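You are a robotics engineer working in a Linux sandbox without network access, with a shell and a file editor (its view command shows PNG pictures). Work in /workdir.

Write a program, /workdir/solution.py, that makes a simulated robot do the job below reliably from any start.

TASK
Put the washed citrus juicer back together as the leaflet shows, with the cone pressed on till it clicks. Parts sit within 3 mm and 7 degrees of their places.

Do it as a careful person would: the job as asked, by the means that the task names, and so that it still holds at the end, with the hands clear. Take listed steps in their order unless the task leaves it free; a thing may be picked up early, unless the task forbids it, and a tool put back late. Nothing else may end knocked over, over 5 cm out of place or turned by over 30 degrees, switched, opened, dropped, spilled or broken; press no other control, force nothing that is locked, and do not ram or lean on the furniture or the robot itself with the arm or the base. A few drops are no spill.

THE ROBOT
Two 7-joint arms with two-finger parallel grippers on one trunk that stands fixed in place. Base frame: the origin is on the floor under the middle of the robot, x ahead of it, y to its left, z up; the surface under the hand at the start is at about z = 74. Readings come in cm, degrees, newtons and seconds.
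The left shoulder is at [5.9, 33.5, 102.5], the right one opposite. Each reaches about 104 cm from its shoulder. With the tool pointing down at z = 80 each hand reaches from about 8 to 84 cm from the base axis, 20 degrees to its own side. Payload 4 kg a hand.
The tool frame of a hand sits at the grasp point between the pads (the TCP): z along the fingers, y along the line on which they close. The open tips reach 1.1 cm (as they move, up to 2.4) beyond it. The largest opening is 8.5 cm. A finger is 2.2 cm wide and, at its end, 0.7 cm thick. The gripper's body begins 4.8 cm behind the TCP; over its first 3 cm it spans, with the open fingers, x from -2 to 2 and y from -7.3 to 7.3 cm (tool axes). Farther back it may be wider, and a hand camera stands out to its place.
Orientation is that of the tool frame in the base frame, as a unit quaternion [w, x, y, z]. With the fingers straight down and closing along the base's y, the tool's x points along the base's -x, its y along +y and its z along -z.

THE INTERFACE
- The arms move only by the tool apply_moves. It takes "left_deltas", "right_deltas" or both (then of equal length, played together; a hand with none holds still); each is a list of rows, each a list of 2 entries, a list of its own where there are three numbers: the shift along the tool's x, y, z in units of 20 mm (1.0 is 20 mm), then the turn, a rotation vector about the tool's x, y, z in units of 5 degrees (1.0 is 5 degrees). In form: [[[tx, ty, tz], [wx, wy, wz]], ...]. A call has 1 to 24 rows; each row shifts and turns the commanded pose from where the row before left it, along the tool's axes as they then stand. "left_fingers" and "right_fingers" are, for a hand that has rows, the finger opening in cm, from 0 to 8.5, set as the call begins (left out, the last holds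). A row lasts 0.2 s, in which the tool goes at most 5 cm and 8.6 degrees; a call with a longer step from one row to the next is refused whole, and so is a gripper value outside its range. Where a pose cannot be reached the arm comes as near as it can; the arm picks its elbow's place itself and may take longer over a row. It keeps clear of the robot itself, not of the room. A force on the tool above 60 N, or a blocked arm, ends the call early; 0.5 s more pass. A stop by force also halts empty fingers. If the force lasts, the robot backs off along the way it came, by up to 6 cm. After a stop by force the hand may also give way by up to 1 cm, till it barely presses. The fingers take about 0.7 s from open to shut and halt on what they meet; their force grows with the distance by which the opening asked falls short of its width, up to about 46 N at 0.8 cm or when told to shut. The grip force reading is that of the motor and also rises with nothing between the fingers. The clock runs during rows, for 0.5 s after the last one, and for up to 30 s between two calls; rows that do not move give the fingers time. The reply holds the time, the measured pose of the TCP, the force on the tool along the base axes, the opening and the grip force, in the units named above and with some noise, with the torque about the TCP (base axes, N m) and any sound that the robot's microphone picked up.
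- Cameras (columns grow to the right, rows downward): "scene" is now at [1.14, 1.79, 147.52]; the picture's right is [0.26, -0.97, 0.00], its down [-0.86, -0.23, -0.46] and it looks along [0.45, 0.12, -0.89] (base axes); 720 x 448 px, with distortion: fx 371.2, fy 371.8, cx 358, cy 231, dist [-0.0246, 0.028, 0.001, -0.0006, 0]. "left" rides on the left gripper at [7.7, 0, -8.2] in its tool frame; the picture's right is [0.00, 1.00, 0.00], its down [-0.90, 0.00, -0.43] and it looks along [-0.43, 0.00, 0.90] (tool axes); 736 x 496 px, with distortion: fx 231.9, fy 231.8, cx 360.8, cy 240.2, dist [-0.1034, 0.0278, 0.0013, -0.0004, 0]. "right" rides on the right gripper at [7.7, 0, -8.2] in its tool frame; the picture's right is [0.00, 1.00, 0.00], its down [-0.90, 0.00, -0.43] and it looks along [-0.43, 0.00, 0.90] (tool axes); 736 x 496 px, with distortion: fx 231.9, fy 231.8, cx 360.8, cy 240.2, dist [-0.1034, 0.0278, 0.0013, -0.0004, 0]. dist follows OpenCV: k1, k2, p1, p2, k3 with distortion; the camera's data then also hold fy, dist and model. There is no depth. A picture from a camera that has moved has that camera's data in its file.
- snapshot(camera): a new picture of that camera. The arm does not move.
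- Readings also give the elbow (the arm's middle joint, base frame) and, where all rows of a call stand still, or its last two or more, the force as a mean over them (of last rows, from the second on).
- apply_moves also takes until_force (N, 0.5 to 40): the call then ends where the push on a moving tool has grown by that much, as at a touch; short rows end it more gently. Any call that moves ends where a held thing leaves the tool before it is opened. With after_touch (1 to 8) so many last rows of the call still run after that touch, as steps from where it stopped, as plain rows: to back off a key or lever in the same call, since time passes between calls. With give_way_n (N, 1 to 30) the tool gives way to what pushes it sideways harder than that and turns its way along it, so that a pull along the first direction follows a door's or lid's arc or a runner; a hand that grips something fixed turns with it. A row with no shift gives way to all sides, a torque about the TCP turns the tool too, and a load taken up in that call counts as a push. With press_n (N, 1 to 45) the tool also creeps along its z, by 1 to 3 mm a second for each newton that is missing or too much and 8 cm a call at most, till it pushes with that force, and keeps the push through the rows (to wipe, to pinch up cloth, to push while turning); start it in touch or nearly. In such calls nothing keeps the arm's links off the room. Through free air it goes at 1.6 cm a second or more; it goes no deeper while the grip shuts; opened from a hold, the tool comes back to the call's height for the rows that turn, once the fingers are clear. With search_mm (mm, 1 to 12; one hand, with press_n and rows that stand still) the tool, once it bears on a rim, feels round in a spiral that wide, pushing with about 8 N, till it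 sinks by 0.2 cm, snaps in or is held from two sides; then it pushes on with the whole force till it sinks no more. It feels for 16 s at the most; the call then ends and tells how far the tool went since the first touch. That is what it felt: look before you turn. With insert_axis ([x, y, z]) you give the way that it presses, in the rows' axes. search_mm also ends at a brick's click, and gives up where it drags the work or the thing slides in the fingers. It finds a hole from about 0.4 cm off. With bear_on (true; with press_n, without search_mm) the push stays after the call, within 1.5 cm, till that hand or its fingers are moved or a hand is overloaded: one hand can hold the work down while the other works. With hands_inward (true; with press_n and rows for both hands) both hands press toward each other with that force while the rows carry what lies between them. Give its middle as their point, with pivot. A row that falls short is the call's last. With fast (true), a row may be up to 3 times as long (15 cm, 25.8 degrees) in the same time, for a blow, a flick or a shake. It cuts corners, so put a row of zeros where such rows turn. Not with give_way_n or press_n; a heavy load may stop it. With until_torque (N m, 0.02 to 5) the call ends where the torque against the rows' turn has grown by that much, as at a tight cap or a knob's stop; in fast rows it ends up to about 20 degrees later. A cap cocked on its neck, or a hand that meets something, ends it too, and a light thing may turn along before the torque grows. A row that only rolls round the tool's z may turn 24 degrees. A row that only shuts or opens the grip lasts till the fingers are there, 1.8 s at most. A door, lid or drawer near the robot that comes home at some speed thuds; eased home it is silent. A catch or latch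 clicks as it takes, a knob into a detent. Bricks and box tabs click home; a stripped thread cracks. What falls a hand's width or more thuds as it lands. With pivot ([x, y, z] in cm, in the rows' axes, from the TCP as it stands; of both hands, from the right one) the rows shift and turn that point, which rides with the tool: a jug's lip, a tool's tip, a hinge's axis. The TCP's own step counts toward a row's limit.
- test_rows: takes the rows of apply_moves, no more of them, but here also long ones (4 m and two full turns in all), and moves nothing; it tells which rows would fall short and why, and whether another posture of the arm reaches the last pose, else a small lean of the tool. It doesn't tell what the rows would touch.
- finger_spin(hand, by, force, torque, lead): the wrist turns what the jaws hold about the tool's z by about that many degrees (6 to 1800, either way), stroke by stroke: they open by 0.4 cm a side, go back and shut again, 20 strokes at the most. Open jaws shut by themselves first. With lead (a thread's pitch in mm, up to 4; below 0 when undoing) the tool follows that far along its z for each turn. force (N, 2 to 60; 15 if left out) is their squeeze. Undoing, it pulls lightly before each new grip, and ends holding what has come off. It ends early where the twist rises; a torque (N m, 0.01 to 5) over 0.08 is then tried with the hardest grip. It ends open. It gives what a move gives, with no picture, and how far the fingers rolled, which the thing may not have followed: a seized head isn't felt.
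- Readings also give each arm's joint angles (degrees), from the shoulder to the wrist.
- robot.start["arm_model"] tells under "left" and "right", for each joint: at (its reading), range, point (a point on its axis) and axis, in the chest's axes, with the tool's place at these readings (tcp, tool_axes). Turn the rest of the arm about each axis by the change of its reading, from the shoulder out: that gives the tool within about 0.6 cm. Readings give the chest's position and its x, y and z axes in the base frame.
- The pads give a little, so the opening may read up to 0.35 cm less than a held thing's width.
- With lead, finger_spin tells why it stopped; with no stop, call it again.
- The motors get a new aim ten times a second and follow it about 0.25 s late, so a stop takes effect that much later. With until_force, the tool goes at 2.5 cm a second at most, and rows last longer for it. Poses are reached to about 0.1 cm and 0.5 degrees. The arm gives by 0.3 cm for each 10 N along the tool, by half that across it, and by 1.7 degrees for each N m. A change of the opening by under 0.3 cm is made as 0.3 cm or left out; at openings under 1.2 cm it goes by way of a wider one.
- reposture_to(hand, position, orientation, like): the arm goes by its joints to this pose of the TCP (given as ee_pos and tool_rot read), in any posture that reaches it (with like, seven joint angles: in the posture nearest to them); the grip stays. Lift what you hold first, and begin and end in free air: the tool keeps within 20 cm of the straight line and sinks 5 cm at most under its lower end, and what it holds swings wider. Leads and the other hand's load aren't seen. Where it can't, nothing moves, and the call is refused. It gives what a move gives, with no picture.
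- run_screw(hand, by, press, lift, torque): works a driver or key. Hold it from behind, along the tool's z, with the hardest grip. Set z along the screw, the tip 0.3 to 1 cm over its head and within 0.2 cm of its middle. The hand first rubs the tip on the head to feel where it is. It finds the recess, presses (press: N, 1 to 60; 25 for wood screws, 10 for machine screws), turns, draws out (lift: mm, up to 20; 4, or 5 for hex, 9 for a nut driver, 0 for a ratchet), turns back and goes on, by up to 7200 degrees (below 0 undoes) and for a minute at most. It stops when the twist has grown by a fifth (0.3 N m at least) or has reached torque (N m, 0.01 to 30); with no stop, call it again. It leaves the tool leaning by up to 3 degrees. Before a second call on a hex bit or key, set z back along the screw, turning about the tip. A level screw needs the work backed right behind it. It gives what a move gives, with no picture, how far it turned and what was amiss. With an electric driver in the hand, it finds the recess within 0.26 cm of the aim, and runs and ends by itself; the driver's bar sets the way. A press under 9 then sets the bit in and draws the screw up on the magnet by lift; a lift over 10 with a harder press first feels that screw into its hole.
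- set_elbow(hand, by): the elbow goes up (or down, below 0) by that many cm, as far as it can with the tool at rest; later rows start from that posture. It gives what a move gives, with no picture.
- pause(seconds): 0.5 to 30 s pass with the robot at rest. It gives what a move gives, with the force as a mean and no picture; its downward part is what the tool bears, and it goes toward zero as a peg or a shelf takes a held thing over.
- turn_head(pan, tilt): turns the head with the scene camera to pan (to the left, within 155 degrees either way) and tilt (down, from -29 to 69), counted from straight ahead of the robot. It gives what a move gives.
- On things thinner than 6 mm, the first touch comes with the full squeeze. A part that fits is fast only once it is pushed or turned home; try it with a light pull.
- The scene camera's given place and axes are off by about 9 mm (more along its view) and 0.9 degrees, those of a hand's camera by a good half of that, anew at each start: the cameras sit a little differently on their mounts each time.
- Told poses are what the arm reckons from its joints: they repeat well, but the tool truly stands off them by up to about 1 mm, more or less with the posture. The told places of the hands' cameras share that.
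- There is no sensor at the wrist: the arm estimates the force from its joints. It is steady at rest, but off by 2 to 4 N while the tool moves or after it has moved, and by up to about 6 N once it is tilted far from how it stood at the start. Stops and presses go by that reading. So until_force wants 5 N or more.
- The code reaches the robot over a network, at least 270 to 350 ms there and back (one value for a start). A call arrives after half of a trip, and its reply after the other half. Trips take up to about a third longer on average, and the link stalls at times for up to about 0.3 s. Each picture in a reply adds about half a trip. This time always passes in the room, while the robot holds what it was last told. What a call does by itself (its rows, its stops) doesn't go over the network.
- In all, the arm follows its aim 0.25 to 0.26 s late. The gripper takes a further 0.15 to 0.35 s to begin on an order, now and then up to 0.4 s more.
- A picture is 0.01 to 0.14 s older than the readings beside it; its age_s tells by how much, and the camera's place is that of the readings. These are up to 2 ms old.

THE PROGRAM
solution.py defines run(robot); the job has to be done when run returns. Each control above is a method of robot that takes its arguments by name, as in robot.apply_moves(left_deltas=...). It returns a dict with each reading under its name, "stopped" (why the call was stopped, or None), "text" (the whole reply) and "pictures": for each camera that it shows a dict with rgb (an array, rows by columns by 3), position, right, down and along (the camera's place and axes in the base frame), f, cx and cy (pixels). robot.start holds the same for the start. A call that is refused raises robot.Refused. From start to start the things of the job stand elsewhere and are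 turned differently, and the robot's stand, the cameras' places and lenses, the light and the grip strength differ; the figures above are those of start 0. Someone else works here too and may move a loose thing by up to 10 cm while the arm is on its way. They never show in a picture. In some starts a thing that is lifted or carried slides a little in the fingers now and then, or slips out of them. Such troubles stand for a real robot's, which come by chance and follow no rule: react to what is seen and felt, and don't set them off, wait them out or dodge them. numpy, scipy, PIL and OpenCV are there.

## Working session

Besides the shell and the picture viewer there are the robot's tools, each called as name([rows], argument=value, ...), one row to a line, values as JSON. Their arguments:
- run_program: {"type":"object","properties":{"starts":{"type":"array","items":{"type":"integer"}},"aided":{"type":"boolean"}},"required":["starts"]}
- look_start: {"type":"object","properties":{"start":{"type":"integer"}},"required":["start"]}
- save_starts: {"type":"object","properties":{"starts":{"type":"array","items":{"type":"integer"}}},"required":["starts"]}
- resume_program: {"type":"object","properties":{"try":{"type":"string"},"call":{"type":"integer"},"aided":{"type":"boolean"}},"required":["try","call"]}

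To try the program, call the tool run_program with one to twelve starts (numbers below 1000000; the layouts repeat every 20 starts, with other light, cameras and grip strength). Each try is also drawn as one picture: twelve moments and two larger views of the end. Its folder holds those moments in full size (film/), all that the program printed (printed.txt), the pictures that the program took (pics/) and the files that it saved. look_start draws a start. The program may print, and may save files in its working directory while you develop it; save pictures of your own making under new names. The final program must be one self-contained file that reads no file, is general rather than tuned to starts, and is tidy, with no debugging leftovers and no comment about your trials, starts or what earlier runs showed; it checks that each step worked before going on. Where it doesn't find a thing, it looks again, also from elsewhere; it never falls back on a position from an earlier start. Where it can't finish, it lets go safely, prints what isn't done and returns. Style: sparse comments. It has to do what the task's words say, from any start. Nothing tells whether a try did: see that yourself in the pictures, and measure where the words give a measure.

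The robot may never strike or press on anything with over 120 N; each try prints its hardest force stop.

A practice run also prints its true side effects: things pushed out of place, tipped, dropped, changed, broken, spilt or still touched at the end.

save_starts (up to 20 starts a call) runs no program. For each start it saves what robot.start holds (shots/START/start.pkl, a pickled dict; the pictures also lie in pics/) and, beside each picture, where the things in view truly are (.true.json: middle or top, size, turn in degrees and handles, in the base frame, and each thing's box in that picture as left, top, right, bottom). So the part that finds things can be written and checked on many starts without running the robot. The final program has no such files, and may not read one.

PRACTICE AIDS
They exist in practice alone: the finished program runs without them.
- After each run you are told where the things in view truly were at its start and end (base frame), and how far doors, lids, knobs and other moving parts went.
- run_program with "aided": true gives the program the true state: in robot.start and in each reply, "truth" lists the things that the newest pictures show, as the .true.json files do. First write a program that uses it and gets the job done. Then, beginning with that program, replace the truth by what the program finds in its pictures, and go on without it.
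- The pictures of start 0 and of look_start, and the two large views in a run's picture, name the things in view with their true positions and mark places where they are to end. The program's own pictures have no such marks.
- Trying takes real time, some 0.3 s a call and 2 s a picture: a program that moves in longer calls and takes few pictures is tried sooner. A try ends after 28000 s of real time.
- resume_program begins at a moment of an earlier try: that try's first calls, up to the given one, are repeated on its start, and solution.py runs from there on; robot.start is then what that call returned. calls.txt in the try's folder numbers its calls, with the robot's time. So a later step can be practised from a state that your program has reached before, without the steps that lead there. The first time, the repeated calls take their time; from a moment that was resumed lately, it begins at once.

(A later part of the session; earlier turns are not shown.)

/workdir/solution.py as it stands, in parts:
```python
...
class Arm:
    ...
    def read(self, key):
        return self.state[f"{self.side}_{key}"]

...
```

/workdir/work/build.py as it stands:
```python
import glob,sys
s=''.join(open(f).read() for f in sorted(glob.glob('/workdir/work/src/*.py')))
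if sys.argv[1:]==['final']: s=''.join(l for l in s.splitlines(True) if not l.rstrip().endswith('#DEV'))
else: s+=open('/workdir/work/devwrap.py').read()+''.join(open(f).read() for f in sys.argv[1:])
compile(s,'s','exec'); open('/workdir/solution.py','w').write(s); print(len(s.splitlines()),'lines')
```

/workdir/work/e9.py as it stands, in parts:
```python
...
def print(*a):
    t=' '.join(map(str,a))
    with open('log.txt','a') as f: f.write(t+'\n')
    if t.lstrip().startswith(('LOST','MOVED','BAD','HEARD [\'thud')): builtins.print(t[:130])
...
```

run_program(starts=[140,141,142,143,144,145,146,147], aided=true)

```text
start 140: the program ran to its end; ended at 195 s after 68 calls; force stops 0; side effects: juicer spindle on the floor; picture: runs/046_start140/film.png
truly, at the start (base frame, cm): juicer motor base middle [46.3, 17.5, 77.9], turned -95.0 degrees; drive spindle middle [30.4, 25.8, 78.8], turned -85.0 degrees; juice jug middle [38.9, -18.1, 77.4], turned -88.0 degrees; pulp strainer middle [43.0, 37.1, 75.5], turned 1.0 degrees; dust cover middle [54.5, -0.4, 77.8], turned 89.0 degrees; reamer cone middle [45.4, 51.1, 76.6], turned 75.0 degrees; ice pack middle [39.5, -36.5, 75.1], turned -90.0 degrees; short divider middle [52.3, -45.0, 77.4], turned -90.0 degrees; long divider middle [56.4, -45.0, 77.4], turned -90.0 degrees; spindle holder middle [30.4, 25.8, 75.0], turned -85.0 degrees; peg rack middle [54.5, -45.0, 75.5], turned -90.0 degrees; dressing pot middle [40.5, -46.0, 76.0], turned -90.0 degrees; leaflet middle [79.0, 18.2, 87.3], turned -90.0 degrees
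truly, at the end (base frame, cm): juicer motor base middle [46.3, 17.5, 77.9], turned -95.0 degrees; juice jug middle [38.9, -18.1, 77.4], turned -88.0 degrees; pulp strainer middle [43.0, 37.1, 75.5], turned 1.0 degrees; dust cover middle [54.5, -0.4, 77.8], turned 89.0 degrees; reamer cone middle [45.4, 51.1, 76.6], turned 75.0 degrees; dressing pot middle [40.5, -46.0, 76.0], turned -90.0 degrees; spindle holder middle [30.4, 25.8, 75.0], turned -85.0 degrees; short divider middle [52.3, -45.0, 77.4], turned -90.0 degrees; ice pack middle [39.5, -36.5, 75.1], turned -90.0 degrees; long divider middle [56.4, -45.0, 77.4], turned -90.0 degrees; peg rack middle [54.5, -45.0, 75.5], turned -90.0 degrees; lunch box middle [49.5, -65.5, 77.0], turned -90.0 degrees
DROPPED spindle [32.07 26.09 82.49] 
HUNT spindle
SEARCH spindle
Stopped: the spindle was not found.
Not in place: spindle, jug, strainer, cone, cover.
The cone is not pressed home.

start 141: the program ran to its end; ended at 433 s after 213 calls; force stops 0; side effects: none; picture: runs/046_start141/film.png
truly, at the start (base frame, cm): juicer motor base middle [46.7, 21.8, 77.9], turned 7.0 degrees; drive spindle middle [28.4, 36.6, 78.8], turned -87.0 degrees; juice jug middle [30.4, -15.1, 77.4], turned -100.0 degrees; pulp strainer middle [47.2, 42.1, 75.5], turned 51.0 degrees; dust cover middle [47.5, -1.4, 77.8], turned 0.0 degrees; reamer cone middle [31.1, 49.1, 76.6], turned -153.0 degrees; spindle holder middle [28.4, 36.6, 75.0], turned -87.0 degrees; leaflet middle [73.0, 12.5, 87.3], turned -87.0 degrees; ice pack middle [34.5, -36.5, 75.1], turned -90.0 degrees
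truly, at the end (base frame, cm): juicer motor base middle [46.7, 21.8, 77.9], turned 7.0 degrees; drive spindle middle [46.7, 21.8, 84.6], turned 70.0 degrees; juice jug middle [46.7, 20.4, 83.6], turned -90.0 degrees; pulp strainer middle [46.7, 21.7, 87.5], turned 55.0 degrees; dust cover middle [46.7, 21.8, 91.2], turned 2.0 degrees; reamer cone middle [46.7, 21.8, 89.3], turned -158.0 degrees; dressing pot middle [35.5, -46.0, 76.0], turned -90.0 degrees; short divider middle [47.3, -45.0, 77.4], turned -90.0 degrees; long divider middle [51.4, -45.0, 77.4], turned -90.0 degrees; ice pack middle [34.5, -36.5, 75.1], turned -90.0 degrees; spindle holder middle [28.4, 36.6, 75.0], turned -87.0 degrees; peg rack middle [49.5, -45.0, 75.5], turned -90.0 degrees; lunch box middle [44.5, -65.5, 77.0], turned -90.0 degrees
DROPPED spindle [49.97 21.94 86.51] 
DROPPED strainer [44.73 35.53 84.78] 
DROPPED strainer [44.64 35.58 94.84] thud
DROPPED cover [47.54 -1.28 93.10] snap

start 142: the program ran to its end; ended at 477 s after 238 calls; force stops 0; side effects: none; picture: runs/046_start142/film.png
truly, at the start (base frame, cm): juicer motor base middle [51.0, 19.6, 77.9], turned -79.0 degrees; drive spindle middle [26.2, 29.0, 78.8], turned -117.0 degrees; juice jug middle [32.8, -10.7, 77.4], turned 168.0 degrees; pulp strainer middle [57.9, 40.4, 75.5], turned 3.0 degrees; dust cover middle [52.6, -7.0, 77.8], turned -180.0 degrees; reamer cone middle [34.1, 43.1, 76.6], turned -108.0 degrees; leaflet middle [72.6, 8.2, 87.3], turned -90.0 degrees; spindle holder middle [26.2, 29.0, 75.0], turned -117.0 degrees; ice pack middle [34.5, -36.5, 75.1], turned -90.0 degrees; long divider middle [51.4, -45.0, 77.4], turned -90.0 degrees; short divider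 middle [47.3, -45.0, 77.4], turned -90.0 degrees; peg rack middle [49.5, -45.0, 75.5], turned -90.0 degrees
truly, at the end (base frame, cm): juicer motor base middle [51.0, 19.6, 77.9], turned -79.0 degrees; drive spindle middle [51.0, 19.6, 84.6], turned 99.0 degrees; juice jug middle [50.9, 18.3, 83.6], turned -94.0 degrees; pulp strainer middle [51.0, 19.6, 87.5], turned 6.0 degrees; dust cover middle [51.0, 19.6, 91.2], turned 158.0 degrees; reamer cone middle [51.0, 19.6, 89.3], turned -109.0 degrees; dressing pot middle [35.5, -46.0, 76.0], turned -90.0 degrees; short divider middle [47.3, -45.0, 77.4], turned -90.0 degrees; spindle holder middle [26.2, 29.1, 75.0], turned -117.0 degrees; long divider middle [51.4, -45.0, 77.4], turned -90.0 degrees; ice pack middle [34.5, -36.5, 75.1], turned -90.0 degrees; peg rack middle [49.5, -45.0, 75.5], turned -90.0 degrees; lunch box middle [44.5, -65.5, 77.0], turned -90.0 degrees
DROPPED spindle [35.58 15.96 88.13] thud
HUNT spindle
DROPPED strainer [56.74 33.62 85.45] 
DROPPED strainer [53.60 34.97 88.13] 
MISSED strainer the arm could not get there
DROPPED cover [51.35 18.66 98.65] snap
SLIDE cover [-0.04 0.18 0.00]

start 143: the program ran to its end; ended at 751 s after 275 calls; force stops 0; side effects: none; picture: runs/046_start143/film.png
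truly, at the start (base frame, cm): juicer motor base middle [55.2, 9.0, 77.9], turned 106.0 degrees; drive spindle middle [37.7, 22.7, 78.8], turned -101.0 degrees; juice jug middle [36.5, 5.9, 77.4], turned 91.0 degrees; pulp strainer middle [56.6, 34.4, 75.5], turned -62.0 degrees; dust cover middle [51.6, -14.8, 77.8], turned 72.0 degrees; reamer cone middle [38.7, 36.5, 76.6], turned 93.0 degrees; spindle holder middle [37.7, 22.7, 75.0], turned -101.0 degrees; leaflet middle [81.1, 4.7, 87.3], turned -95.0 degrees
truly, at the end (base frame, cm): juicer motor base middle [55.2, 9.0, 77.9], turned 106.0 degrees; drive spindle middle [55.2, 9.0, 84.6], turned -134.0 degrees; juice jug middle [55.3, 7.6, 83.6], turned -90.0 degrees; pulp strainer middle [55.3, 8.9, 87.5], turned -61.0 degrees; dust cover middle [51.6, -14.8, 77.8], turned 72.0 degrees; reamer cone middle [50.5, 50.4, 75.2], turned 0.0 degrees; spindle holder middle [37.7, 22.7, 75.0], turned -101.0 degrees; ice pack middle [39.5, -46.5, 75.1], turned -90.0 degrees; dressing pot middle [40.5, -56.0, 76.0], turned -90.0 degrees; short divider middle [52.3, -55.0, 77.4], turned -90.0 degrees; long divider middle [56.4, -55.0, 77.4], turned -90.0 degrees; peg rack middle [54.5, -55.0, 75.5], turned -90.0 degrees
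DROPPED spindle [38.35 22.17 82.56] 
AGAIN spindle
AGAIN spindle
AGAIN spindle
HUNT spindle
DROPPED jug [55.09 8.39 92.39] 
DROPPED strainer [50.26 32.10 94.78] thud
DROPPED cone [46.07 24.64 93.08] thud
HUNT cone
STAND [-0.06 0.04 -0.19] 64.88 [-31.15 35.99 63.93 179.17]
DROPPED cone [58.23 36.12 87.60] thud
HUNT cone
SEARCH cone
Stopped: the cone was not found.
Not in place: cone, cover.
The cone is not pressed home.

start 144: the program ran to its end; ended at 452 s after 234 calls; force stops 0; side effects: none; picture: runs/046_start144/film.png
truly, at the start (base frame, cm): juicer motor base middle [35.5, 10.9, 77.9], turned -76.0 degrees; drive spindle middle [29.3, 29.4, 78.8], turned -87.0 degrees; juice jug middle [34.0, -9.0, 77.4], turned 90.0 degrees; pulp strainer middle [51.1, 30.9, 75.5], turned -28.0 degrees; dust cover middle [53.7, -13.1, 77.8], turned 95.0 degrees; reamer cone middle [27.9, 46.2, 76.6], turned 39.0 degrees; leaflet middle [73.7, 13.8, 87.3], turned -89.0 degrees; spindle holder middle [29.3, 29.4, 75.0], turned -87.0 degrees; ice pack middle [34.5, -41.5, 75.1], turned -90.0 degrees
truly, at the end (base frame, cm): juicer motor base middle [35.5, 10.9, 77.9], turned -76.0 degrees; drive spindle middle [35.5, 10.9, 84.6], turned -76.0 degrees; juice jug middle [35.5, 9.6, 83.6], turned -90.0 degrees; pulp strainer middle [35.6, 10.9, 87.5], turned -29.0 degrees; dust cover middle [35.6, 10.9, 91.2], turned 95.0 degrees; reamer cone middle [35.5, 10.9, 89.3], turned 40.0 degrees; dressing pot middle [35.5, -51.0, 76.0], turned -90.0 degrees; short divider middle [47.3, -50.0, 77.4], turned -90.0 degrees; ice pack middle [34.5, -41.5, 75.1], turned -90.0 degrees; spindle holder middle [29.2, 29.4, 75.0], turned -87.0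 degrees; long divider middle [51.4, -50.0, 77.4], turned -90.0 degrees; peg rack middle [49.5, -50.0, 75.5], turned -90.0 degrees; lunch box middle [44.5, -70.5, 77.0], turned -90.0 degrees
DROPPED spindle [28.58 28.98 82.43] 
DOUBT spindle
DOUBT spindle
MISSED spindle the spindle is not seen in its place
HUNT spindle
DROPPED jug [35.08 10.74 92.26] 
SLIDE cover [-0.22 0.11 0.00]

start 145: the program ran to its end; ended at 458 s after 231 calls; force stops 0; side effects: none; picture: runs/046_start145/film.png
truly, at the start (base frame, cm): juicer motor base middle [44.6, 8.4, 77.9], turned 151.0 degrees; drive spindle middle [42.0, 23.9, 78.8], turned -126.0 degrees; juice jug middle [36.5, -12.5, 77.4], turned 3.0 degrees; pulp strainer middle [56.5, 30.3, 75.5], turned -103.0 degrees; dust cover middle [58.4, -12.3, 77.8], turned -89.0 degrees; reamer cone middle [29.6, 31.8, 76.6], turned -80.0 degrees; spindle holder middle [42.0, 23.9, 75.0], turned -126.0 degrees; leaflet middle [77.5, 13.9, 87.3], turned -90.0 degrees; ice pack middle [39.5, -46.5, 75.1], turned -90.0 degrees; short divider middle [52.3, -55.0, 77.4], turned -90.0 degrees; long divider middle [56.4, -55.0, 77.4], turned -90.0 degrees; peg rack middle [54.5, -55.0, 75.5], turned -90.0 degrees; dressing pot middle [40.5, -56.0, 76.0], turned -90.0 degrees
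truly, at the end (base frame, cm): juicer motor base middle [44.6, 8.4, 77.9], turned 151.0 degrees; juice jug middle [44.6, 7.1, 83.6], turned -91.0 degrees; pulp strainer middle [44.6, 8.4, 87.5], turned -102.0 degrees; dust cover middle [44.7, 8.3, 91.2], turned -89.0 degrees; reamer cone middle [44.6, 8.4, 89.3], turned -81.0 degrees; ice pack middle [39.5, -46.5, 75.1], turned -90.0 degrees; spindle holder middle [41.7, 24.0, 75.0], turned -126.0 degrees; dressing pot middle [40.5, -56.0, 76.0], turned -90.0 degrees; short divider middle [52.3, -55.0, 77.4], turned -90.0 degrees; long divider middle [56.4, -55.0, 77.4], turned -90.0 degrees; peg rack middle [54.5, -55.0, 75.5], turned -90.0 degrees
DROPPED spindle [42.80 24.13 82.65] 
AGAIN spindle
AGAIN spindle
AGAIN spindle
HUNT spindle
AGAIN jug
DROPPED jug [45.06 8.09 92.15] 
SLIDE cover [-0.05 0.14 0.00]

start 146: the program ran to its end; ended at 495 s after 236 calls; force stops 0; side effects: none; picture: runs/046_start146/film.png
truly, at the start (base frame, cm): juicer motor base middle [49.2, 11.5, 77.9], turned -180.0 degrees; drive spindle middle [28.4, 17.5, 78.8], turned -76.0 degrees; juice jug middle [28.3, -17.7, 77.4], turned -87.0 degrees; pulp strainer middle [44.1, 32.3, 75.5], turned 160.0 degrees; dust cover middle [47.1, -12.6, 77.8], turned 26.0 degrees; reamer cone middle [26.7, 32.7, 76.6], turned 57.0 degrees; spindle holder middle [28.4, 17.5, 75.0], turned -76.0 degrees; leaflet middle [71.6, -2.7, 87.3], turned -88.0 degrees
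truly, at the end (base frame, cm): juicer motor base middle [49.3, 11.5, 77.9], turned -180.0 degrees; juice jug middle [49.3, 10.1, 83.6], turned -90.0 degrees; pulp strainer middle [49.2, 11.5, 87.5], turned 157.0 degrees; dust cover middle [49.2, 11.5, 91.2], turned 26.0 degrees; reamer cone middle [49.3, 11.5, 89.3], turned 57.0 degrees; ice pack middle [34.5, -46.5, 75.1], turned -90.0 degrees; dressing pot middle [35.5, -56.0, 76.0], turned -90.0 degrees; short divider middle [47.3, -55.0, 77.4], turned -90.0 degrees; long divider middle [51.4, -55.0, 77.4], turned -90.0 degrees; spindle holder middle [28.4, 17.5, 75.0], turned -76.0 degrees; peg rack middle [49.5, -55.0, 75.5], turned -90.0 degrees; lunch box middle [44.5, -75.5, 77.0], turned -90.0 degrees
DROPPED spindle [48.86 14.73 86.47] 
DROPPED strainer [47.83 5.21 91.11] 
HUNT cover
DROPPED cover [46.94 -12.47 90.08] snap
SLIDE cover [0.15 -0.06 0.00]

start 147: the program ran to its end; ended at 553 s after 245 calls; force stops 0; side effects: none; picture: runs/046_start147/film.png
truly, at the start (base frame, cm): juicer motor base middle [47.2, 14.6, 77.9], turned 9.0 degrees; drive spindle middle [27.3, 16.1, 78.8], turned -63.0 degrees; juice jug middle [32.4, -14.2, 77.4], turned 104.0 degrees; pulp strainer middle [43.0, 38.7, 75.5], turned 9.0 degrees; dust cover middle [55.4, -8.0, 77.8], turned -92.0 degrees; reamer cone middle [26.4, 43.2, 76.6], turned 124.0 degrees; leaflet middle [74.6, 21.9, 87.3], turned -89.0 degrees; spindle holder middle [27.3, 16.1, 75.0], turned -63.0 degrees; ice pack middle [34.5, -41.5, 75.1], turned -90.0 degrees; long divider middle [51.4, -50.0, 77.4], turned -90.0 degrees; short divider middle [47.3, -50.0, 77.4], turned -90.0 degrees; peg rack middle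 [49.5, -50.0, 75.5], turned -90.0 degrees
truly, at the end (base frame, cm): juicer motor base middle [39.9, 8.4, 77.9], turned 16.0 degrees; drive spindle middle [39.9, 8.4, 84.6], turned -167.0 degrees; juice jug middle [40.0, 7.0, 83.6], turned -89.0 degrees; pulp strainer middle [39.9, 8.4, 87.5], turned 9.0 degrees; dust cover middle [39.9, 8.4, 91.2], turned -92.0 degrees; reamer cone middle [39.9, 8.4, 89.3], turned 124.0 degrees; dressing pot middle [35.5, -51.0, 76.0], turned -90.0 degrees; short divider middle [47.3, -50.0, 77.4], turned -90.0 degrees; ice pack middle [34.5, -41.5, 75.1], turned -90.0 degrees; long divider middle [51.4, -50.0, 77.4], turned -90.0 degrees; spindle holder middle [27.3, 16.1, 75.0], turned -63.0 degrees; peg rack middle [49.5, -50.0, 75.5], turned -90.0 degrees; lunch box middle [44.5, -70.5, 77.0], turned -90.0 degrees
MOVED base
DROPPED spindle [43.47 8.34 86.59] 
HUNT spindle
SEARCH spindle
DROPPED strainer [39.14 1.65 91.22] 
DOUBT strainer
```

```bash
cd /workdir; awk '/DROPPED strainer/{f=1} f' runs/046_start143/log.txt | cut -c1-230; ls runs/046_start143/pics | tail -30
```

```text
 40 323.3 DROPPED strainer [50.26 32.10 94.78] thud
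 40 326.1    plan strainer 0.12 [-1.77 44.88 39.41 111.77] lean 0.00
 41 327.9    spot strainer 1.03 e[0.10 0.05 0.00]t0.0/0
 41 327.9    spot cone 0.98 e[0.14 0.10 0.00]t0.0/0
 41 327.9    plan strainer 0.12 [-1.94 44.67 39.26 111.94] lean 0.00
 42 335.9    track strainer 0.99 e[0.09 0.02 -0.01]t0.4/0
 43 341.1    track strainer 0.93 e[0.09 0.03 0.00]t0.4/0
 43 343.4    shut strainer 0.43
 44 348.9    held strainer 0.75 e[0.06 0.00 -0.02]t0.4/1 0.75 e[0.06 0.00 -0.02]t0.4/1 prior e[0.11 -0.04 0.08]t0.1/1
 44 348.9    stack base 0.75 e[0.14 -0.01 -0.01]t0.0/0 shift [0.00 -0.05 -0.01]
 44 364.7    sink True -0.11 [0.08 -0.05] [1.20 -0.10 1.30]
 45 365.8    held strainer 0.70 e[0.08 -0.04 0.01]t0.3/0 0.72 e[0.09 -0.04 0.01]t0.3/0 prior e[0.09 -0.04 -0.11]t0.1/0
 46 371.0    on stack strainer 0.73 e[0.05 0.05 0.00]t0.0/0
 46 371.0    loose strainer 0.79 e[0.07 0.06 -0.03]t0.5/0
 46 371.0    on stack spindle 0.48 e[0.14 0.03 0.00]t0.0/0
 46 371.0    off strainer [0.01 -0.08]
 46 371.0 check strainer
 46 371.0    plan cone 0.31 [-2.80 36.05 36.52 133.06] lean 10.00
 47 374.5    spot cone 0.91 e[0.10 0.10 0.00]t0.0/0
 47 374.5    plan cone 0.28 [-2.80 36.01 36.49 133.07] lean 10.00
 48 383.0    track cone 0.79 e[0.13 0.06 -0.02]t0.1/0
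 49 388.3    track cone 0.80 e[0.10 0.09 -0.03]t0.5/0
 49 391.1    shut cone 5.48
 49 396.2    heard thud
 49 396.2 DROPPED cone [46.07 24.64 93.08] thud
 49 399.1    plan cone 0.10 [-12.29 41.32 34.64 172.29] lean 0.00
 50 401.8 HUNT cone
 54 418.0    found cone 0.97e[0.12 0.10 0.17]t119.3/121 0.96e[0.12 0.10 0.19]t118.9/121 0.96e[0.12 0.10 0.14]t119.2/121
 54 418.0    plan cone 10.14 [-16.01 47.58 59.63 151.97] lean 24.40
 55 455.3    track cone 1.00 e[0.09 0.04 0.10]t119.4/121
 55 455.3    plan cone 9.82 [-16.01 47.58 59.63 151.97] lean 24.40
 56 463.4    track cone 0.91 e[0.09 0.04 0.01]t119.9/121
 57 468.7    track cone 0.77 e[0.11 0.03 0.04]t119.9/121
 57 471.6    shut cone 5.48
 57 495.6 STAND [-0.06 0.04 -0.19] 64.88 [-31.15 35.99 63.93 179.17]
 57 497.2    plan cone 0.31 [1.01 51.05 42.23 128.99] lean 0.00
 58 507.6    spot cone 0.92 e[0.12 0.03 0.00]t0.0/0
 58 507.6    plan cone 0.40 [2.98 52.62 43.57 57.02] lean 0.00
 59 517.8    track cone 0.86 e[0.13 -0.02 -0.02]t0.3/0
 60 522.9    track cone 0.84 e[0.14 -0.02 -0.02]t0.2/0
 60 525.7    shut cone 5.59
 60 528.1 DROPPED cone [58.23 36.12 87.60] thud
 60 531.0    plan cone 0.27 [2.94 52.67 43.62 57.06] lean 0.00
 61 534.4 HUNT cone
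 65 548.0    found cone 0.63e[0.14 0.22 1.09]t116.9/90 0.60e[-0.24 0.97 1.50]t93.3/90 0.59e[0.16 0.21 1.09]t116.7/90
 65 548.0 SEARCH cone
 66 581.2    plan cone 57.59 [-1.96 46.23 48.94 315.51] lean 40.00
 71 619.5    found cone 0.48e[5.31 -37.25 13.77]t106.5/90 0.47e[2.61 -44.71 14.03]t105.9/90 0.47e[2.59 -37.68 14.18]t109.6/90
 75 666.8    found cone 0.65e[0.16 0.10 1.16]t112.7/90 0.64e[0.19 0.13 1.17]t111.8/90 0.64e[0.19 0.13 1.17]t111.8/90
 79 716.8    found cone 0.61e[-0.45 2.29 1.06]t121.8/90 0.50e[-0.03 0.94 2.17]t19.5/90 0.50e[-0.03 0.94 2.17]t19.5/90
 79 751.1 end cpu 200.49 calls 275.00
277_left.json
277_left.png
281_scene.json
281_scene.png
286_left.json
286_left.png
292_left.json
292_left.png
294_left.json
294_left.png
297_left.json
297_left.png
299_left.json
299_left.png
303_left.json
303_left.png
305_left.json
305_left.png
307_left.json
307_left.png
309_left.json
309_left.png
313_left.json
313_left.png
315_left.json
315_left.png
317_left.json
317_left.png
319_left.json
319_left.png
```

View /workdir/runs/046_start143/film.png

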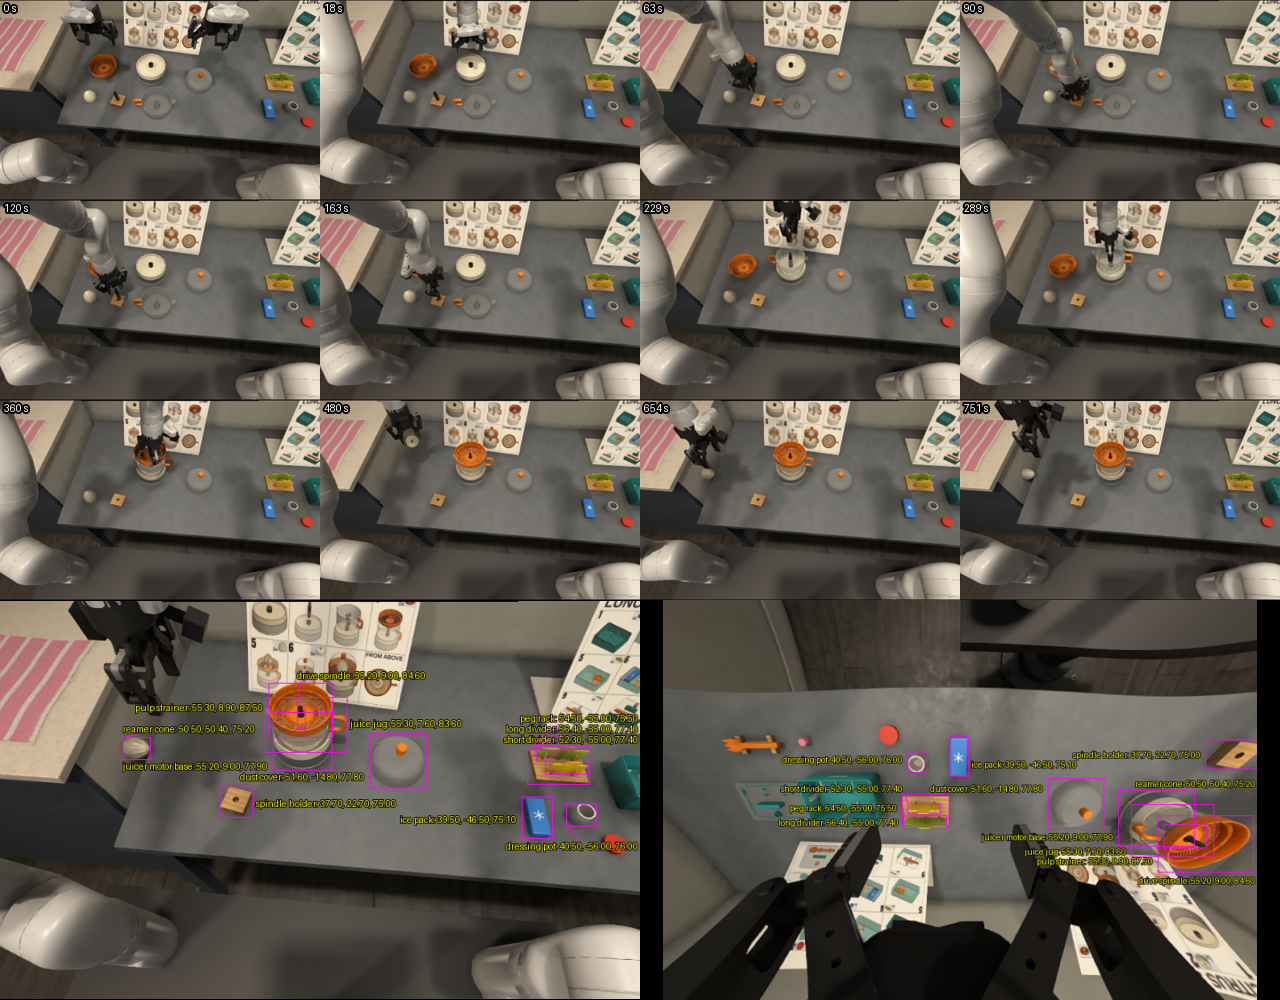

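```bash
cd /workdir; for r in $(ls runs | cut -c1-3 | sort -u); do n=$(ls -d runs/${r}_* | wc -l); d=$(cat runs/${r}_*/printed.txt | grep -c DROPPED); s=$(cat runs/${r}_*/printed.txt | grep -c "SABOTAGE\|XP"); p=$(grep -l " pause" runs/${r}_*/calls.txt | wc -l); st=$(cat runs/${r}_*/printed.txt | grep -c Stopped); echo "$r n=$n dropped=$d sab=$s pausestarts=$p stopped=$st"; done
```

```text
002 n=1 dropped=0 sab=0 pausestarts=0 stopped=0
003 n=1 dropped=0 sab=0 pausestarts=0 stopped=0
004 n=1 dropped=0 sab=0 pausestarts=0 stopped=0
005 n=1 dropped=0 sab=0 pausestarts=0 stopped=0
006 n=1 dropped=0 sab=0 pausestarts=0 stopped=0
007 n=1 dropped=0 sab=0 pausestarts=0 stopped=0
008 n=1 dropped=0 sab=0 pausestarts=1 stopped=0
009 n=1 dropped=0 sab=0 pausestarts=1 stopped=0
010 n=4 dropped=0 sab=0 pausestarts=2 stopped=0
011 n=6 dropped=0 sab=0 pausestarts=4 stopped=0
012 n=1 dropped=2 sab=0 pausestarts=1 stopped=0
013 n=6 dropped=4 sab=0 pausestarts=2 stopped=0
014 n=12 dropped=4 sab=0 pausestarts=4 stopped=1
015 n=1 dropped=0 sab=0 pausestarts=0 stopped=0
016 n=1 dropped=0 sab=0 pausestarts=0 stopped=0
017 n=12 dropped=2 sab=0 pausestarts=2 stopped=0
018 n=6 dropped=0 sab=11 pausestarts=4 stopped=0
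019 n=6 dropped=13 sab=0 pausestarts=6 stopped=2
020 n=6 dropped=10 sab=0 pausestarts=6 stopped=2
021 n=12 dropped=2 sab=0 pausestarts=2 stopped=1
022 n=1 dropped=0 sab=0 pausestarts=1 stopped=0
023 n=1 dropped=0 sab=0 pausestarts=0 stopped=0
024 n=1 dropped=0 sab=0 pausestarts=0 stopped=0
025 n=1 dropped=0 sab=0 pausestarts=0 stopped=0
026 n=4 dropped=7 sab=0 pausestarts=4 stopped=1
027 n=1 dropped=0 sab=0 pausestarts=1 stopped=0
028 n=1 dropped=0 sab=0 pausestarts=0 stopped=0
029 n=1 dropped=0 sab=0 pausestarts=0 stopped=0
030 n=10 dropped=2 sab=0 pausestarts=2 stopped=0
031 n=12 dropped=3 sab=0 pausestarts=3 stopped=1
032 n=7 dropped=4 sab=11 pausestarts=1 stopped=1
033 n=10 dropped=0 sab=0 pausestarts=0 stopped=0
034 n=12 dropped=3 sab=0 pausestarts=2 stopped=0
035 n=10 dropped=0 sab=0 pausestarts=3 stopped=1
036 n=6 dropped=7 sab=0 pausestarts=5 stopped=1
037 n=6 dropped=13 sab=12 pausestarts=6 stopped=3
038 n=6 dropped=17 sab=12 pausestarts=6 stopped=0
039 n=6 dropped=22 sab=17 pausestarts=6 stopped=1
040 n=6 dropped=15 sab=15 pausestarts=6 stopped=4
041 n=1 dropped=0 sab=0 pausestarts=0 stopped=0
042 n=1 dropped=0 sab=0 pausestarts=1 stopped=0
043 n=1 dropped=0 sab=0 pausestarts=1 stopped=0
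044 n=1 dropped=0 sab=0 pausestarts=1 stopped=0
045 n=6 dropped=12 sab=18 pausestarts=6 stopped=2
046 n=8 dropped=23 sab=0 pausestarts=8 stopped=2cat: 'runs/003_*/printed.txt': No such file or directory
cat: 'runs/003_*/printed.txt': No such file or directory
grep: runs/003_*/calls.txt: No such file or directory
cat: 'runs/003_*/printed.txt': No such file or directory
```

```bash
cd /workdir; for r in 012 013 014 017 021 030 031 034; do for d in runs/${r}_*; do if grep -q "DROPPED\|Stopped" $d/printed.txt; then echo "$d: $(grep "DROPPED\|Stopped\|HUNT" $d/printed.txt | cut -c1-70 | tr '\n' ';')"; fi; done; done; grep -h -B3 "DROPPED" runs/046_start14[126]/log.txt | cut -c1-120 | grep -A3 "shut\|DROPPED" | grep "shut\|DROPPED"
```

```text
runs/012_start0: DROPPED jug [39.14 -16.55 87.84] ;DROPPED cover [54.58 -0.28 91.21] snap;
runs/013_start1: DROPPED jug [30.67 -13.66 89.12] ;DROPPED strainer [46.02 26.08 95.07] thud;DROPPED strainer [41.79 34.60 87.49] thud;
runs/013_start6: DROPPED jug [28.55 -16.56 86.99] ;
runs/014_start12: DROPPED cover [56.86 -9.75 98.86] snap;
runs/014_start18: DROPPED strainer [50.81 33.56 88.41] ;
runs/014_start19: DROPPED spindle [53.43 9.40 89.96] ;Stopped: the spindle was not found.;
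runs/014_start4: DROPPED strainer [45.06 27.47 87.09] ;
runs/017_start22: DROPPED strainer [55.49 33.90 85.27] ;
runs/017_start24: DROPPED strainer [47.82 26.24 86.32] ;
runs/021_start66: HUNT strainer;Stopped: the juicer was not found again.;
runs/021_start70: DROPPED jug [34.70 -10.24 87.26] ;
runs/021_start71: DROPPED cover [34.58 9.72 102.11] snapthud;
runs/030_start70: DROPPED strainer [47.78 39.23 89.66] ;HUNT cover;
runs/030_start78: DROPPED cover [54.95 14.65 102.22] ;HUNT cover;
runs/031_start83: DROPPED jug [40.09 5.67 95.83] thud;
runs/031_start86: DROPPED spindle [45.26 13.13 88.58] thud;HUNT spindle;Stopped: the part met nothing to sit on.;
runs/031_start89: DROPPED strainer [38.33 37.74 88.01] ;
runs/034_start116: DROPPED strainer [43.13 41.05 85.06] ;
runs/034_start118: DROPPED jug [38.73 -4.66 88.80] ;DROPPED cover [60.11 -16.34 98.60] snapthud;
  8  63.8    shut spindle 1.68
  8  73.6 DROPPED spindle [49.97 21.94 86.51] 
 25 239.9    shut strainer 0.39
 25 241.4 DROPPED strainer [44.73 35.53 84.78] 
 28 262.7    shut strainer 0.39
 28 265.5 DROPPED strainer [44.64 35.58 94.84] thud
 42 379.7    shut cover 2.40
 42 381.5 DROPPED cover [47.54 -1.28 93.10] snap
  8  57.0    shut spindle 1.68
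  8  65.6 DROPPED spindle [35.58 15.96 88.13] thud
 26 227.2    shut strainer 0.40
 26 228.7 DROPPED strainer [56.74 33.62 85.45] 
 29 250.3    shut strainer 0.40
 29 252.2 DROPPED strainer [53.60 34.97 88.13] 
 44 379.6    shut cover 2.41
 44 391.1 DROPPED cover [51.35 18.66 98.65] snap
  8  55.1    shut spindle 1.68
  8  65.0 DROPPED spindle [48.86 14.73 86.47] 
 25 237.0    shut strainer 0.44
 25 248.3 DROPPED strainer [47.83 5.21 91.11] 
 48 421.1    shut cover 2.40
 48 422.8 DROPPED cover [46.94 -12.47 90.08] snap
```

```bash
cd /workdir; python work/build.py final; cp solution.py work/final_c.py; cp -r work/src work/src_v7; grep -n "note\|DEV\|truth\|open(\|np.save\|np.load" solution.py; awk 'length>120' solution.py; python -m pyflakes solution.py 2>&1 | head; python - <<'EOF'
import ast,re
s=open('/workdir/solution.py').read()
t=ast.parse(s)
names=[n.name for n in ast.walk(t) if isinstance(n,(ast.FunctionDef,ast.ClassDef))]+[x.id for n in t.body if isinstance(n,ast.Assign) for tt in n.targets for x in ast.walk(tt) if isinstance(x,ast.Name)]
print([n for n in names if len(re.findall(r'\b'+n+r'\b',s))<2])
EOF
```

```text
1302 lines
python3.13: No module named pyflakes
['run', '__call__', '__matmul__']
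```

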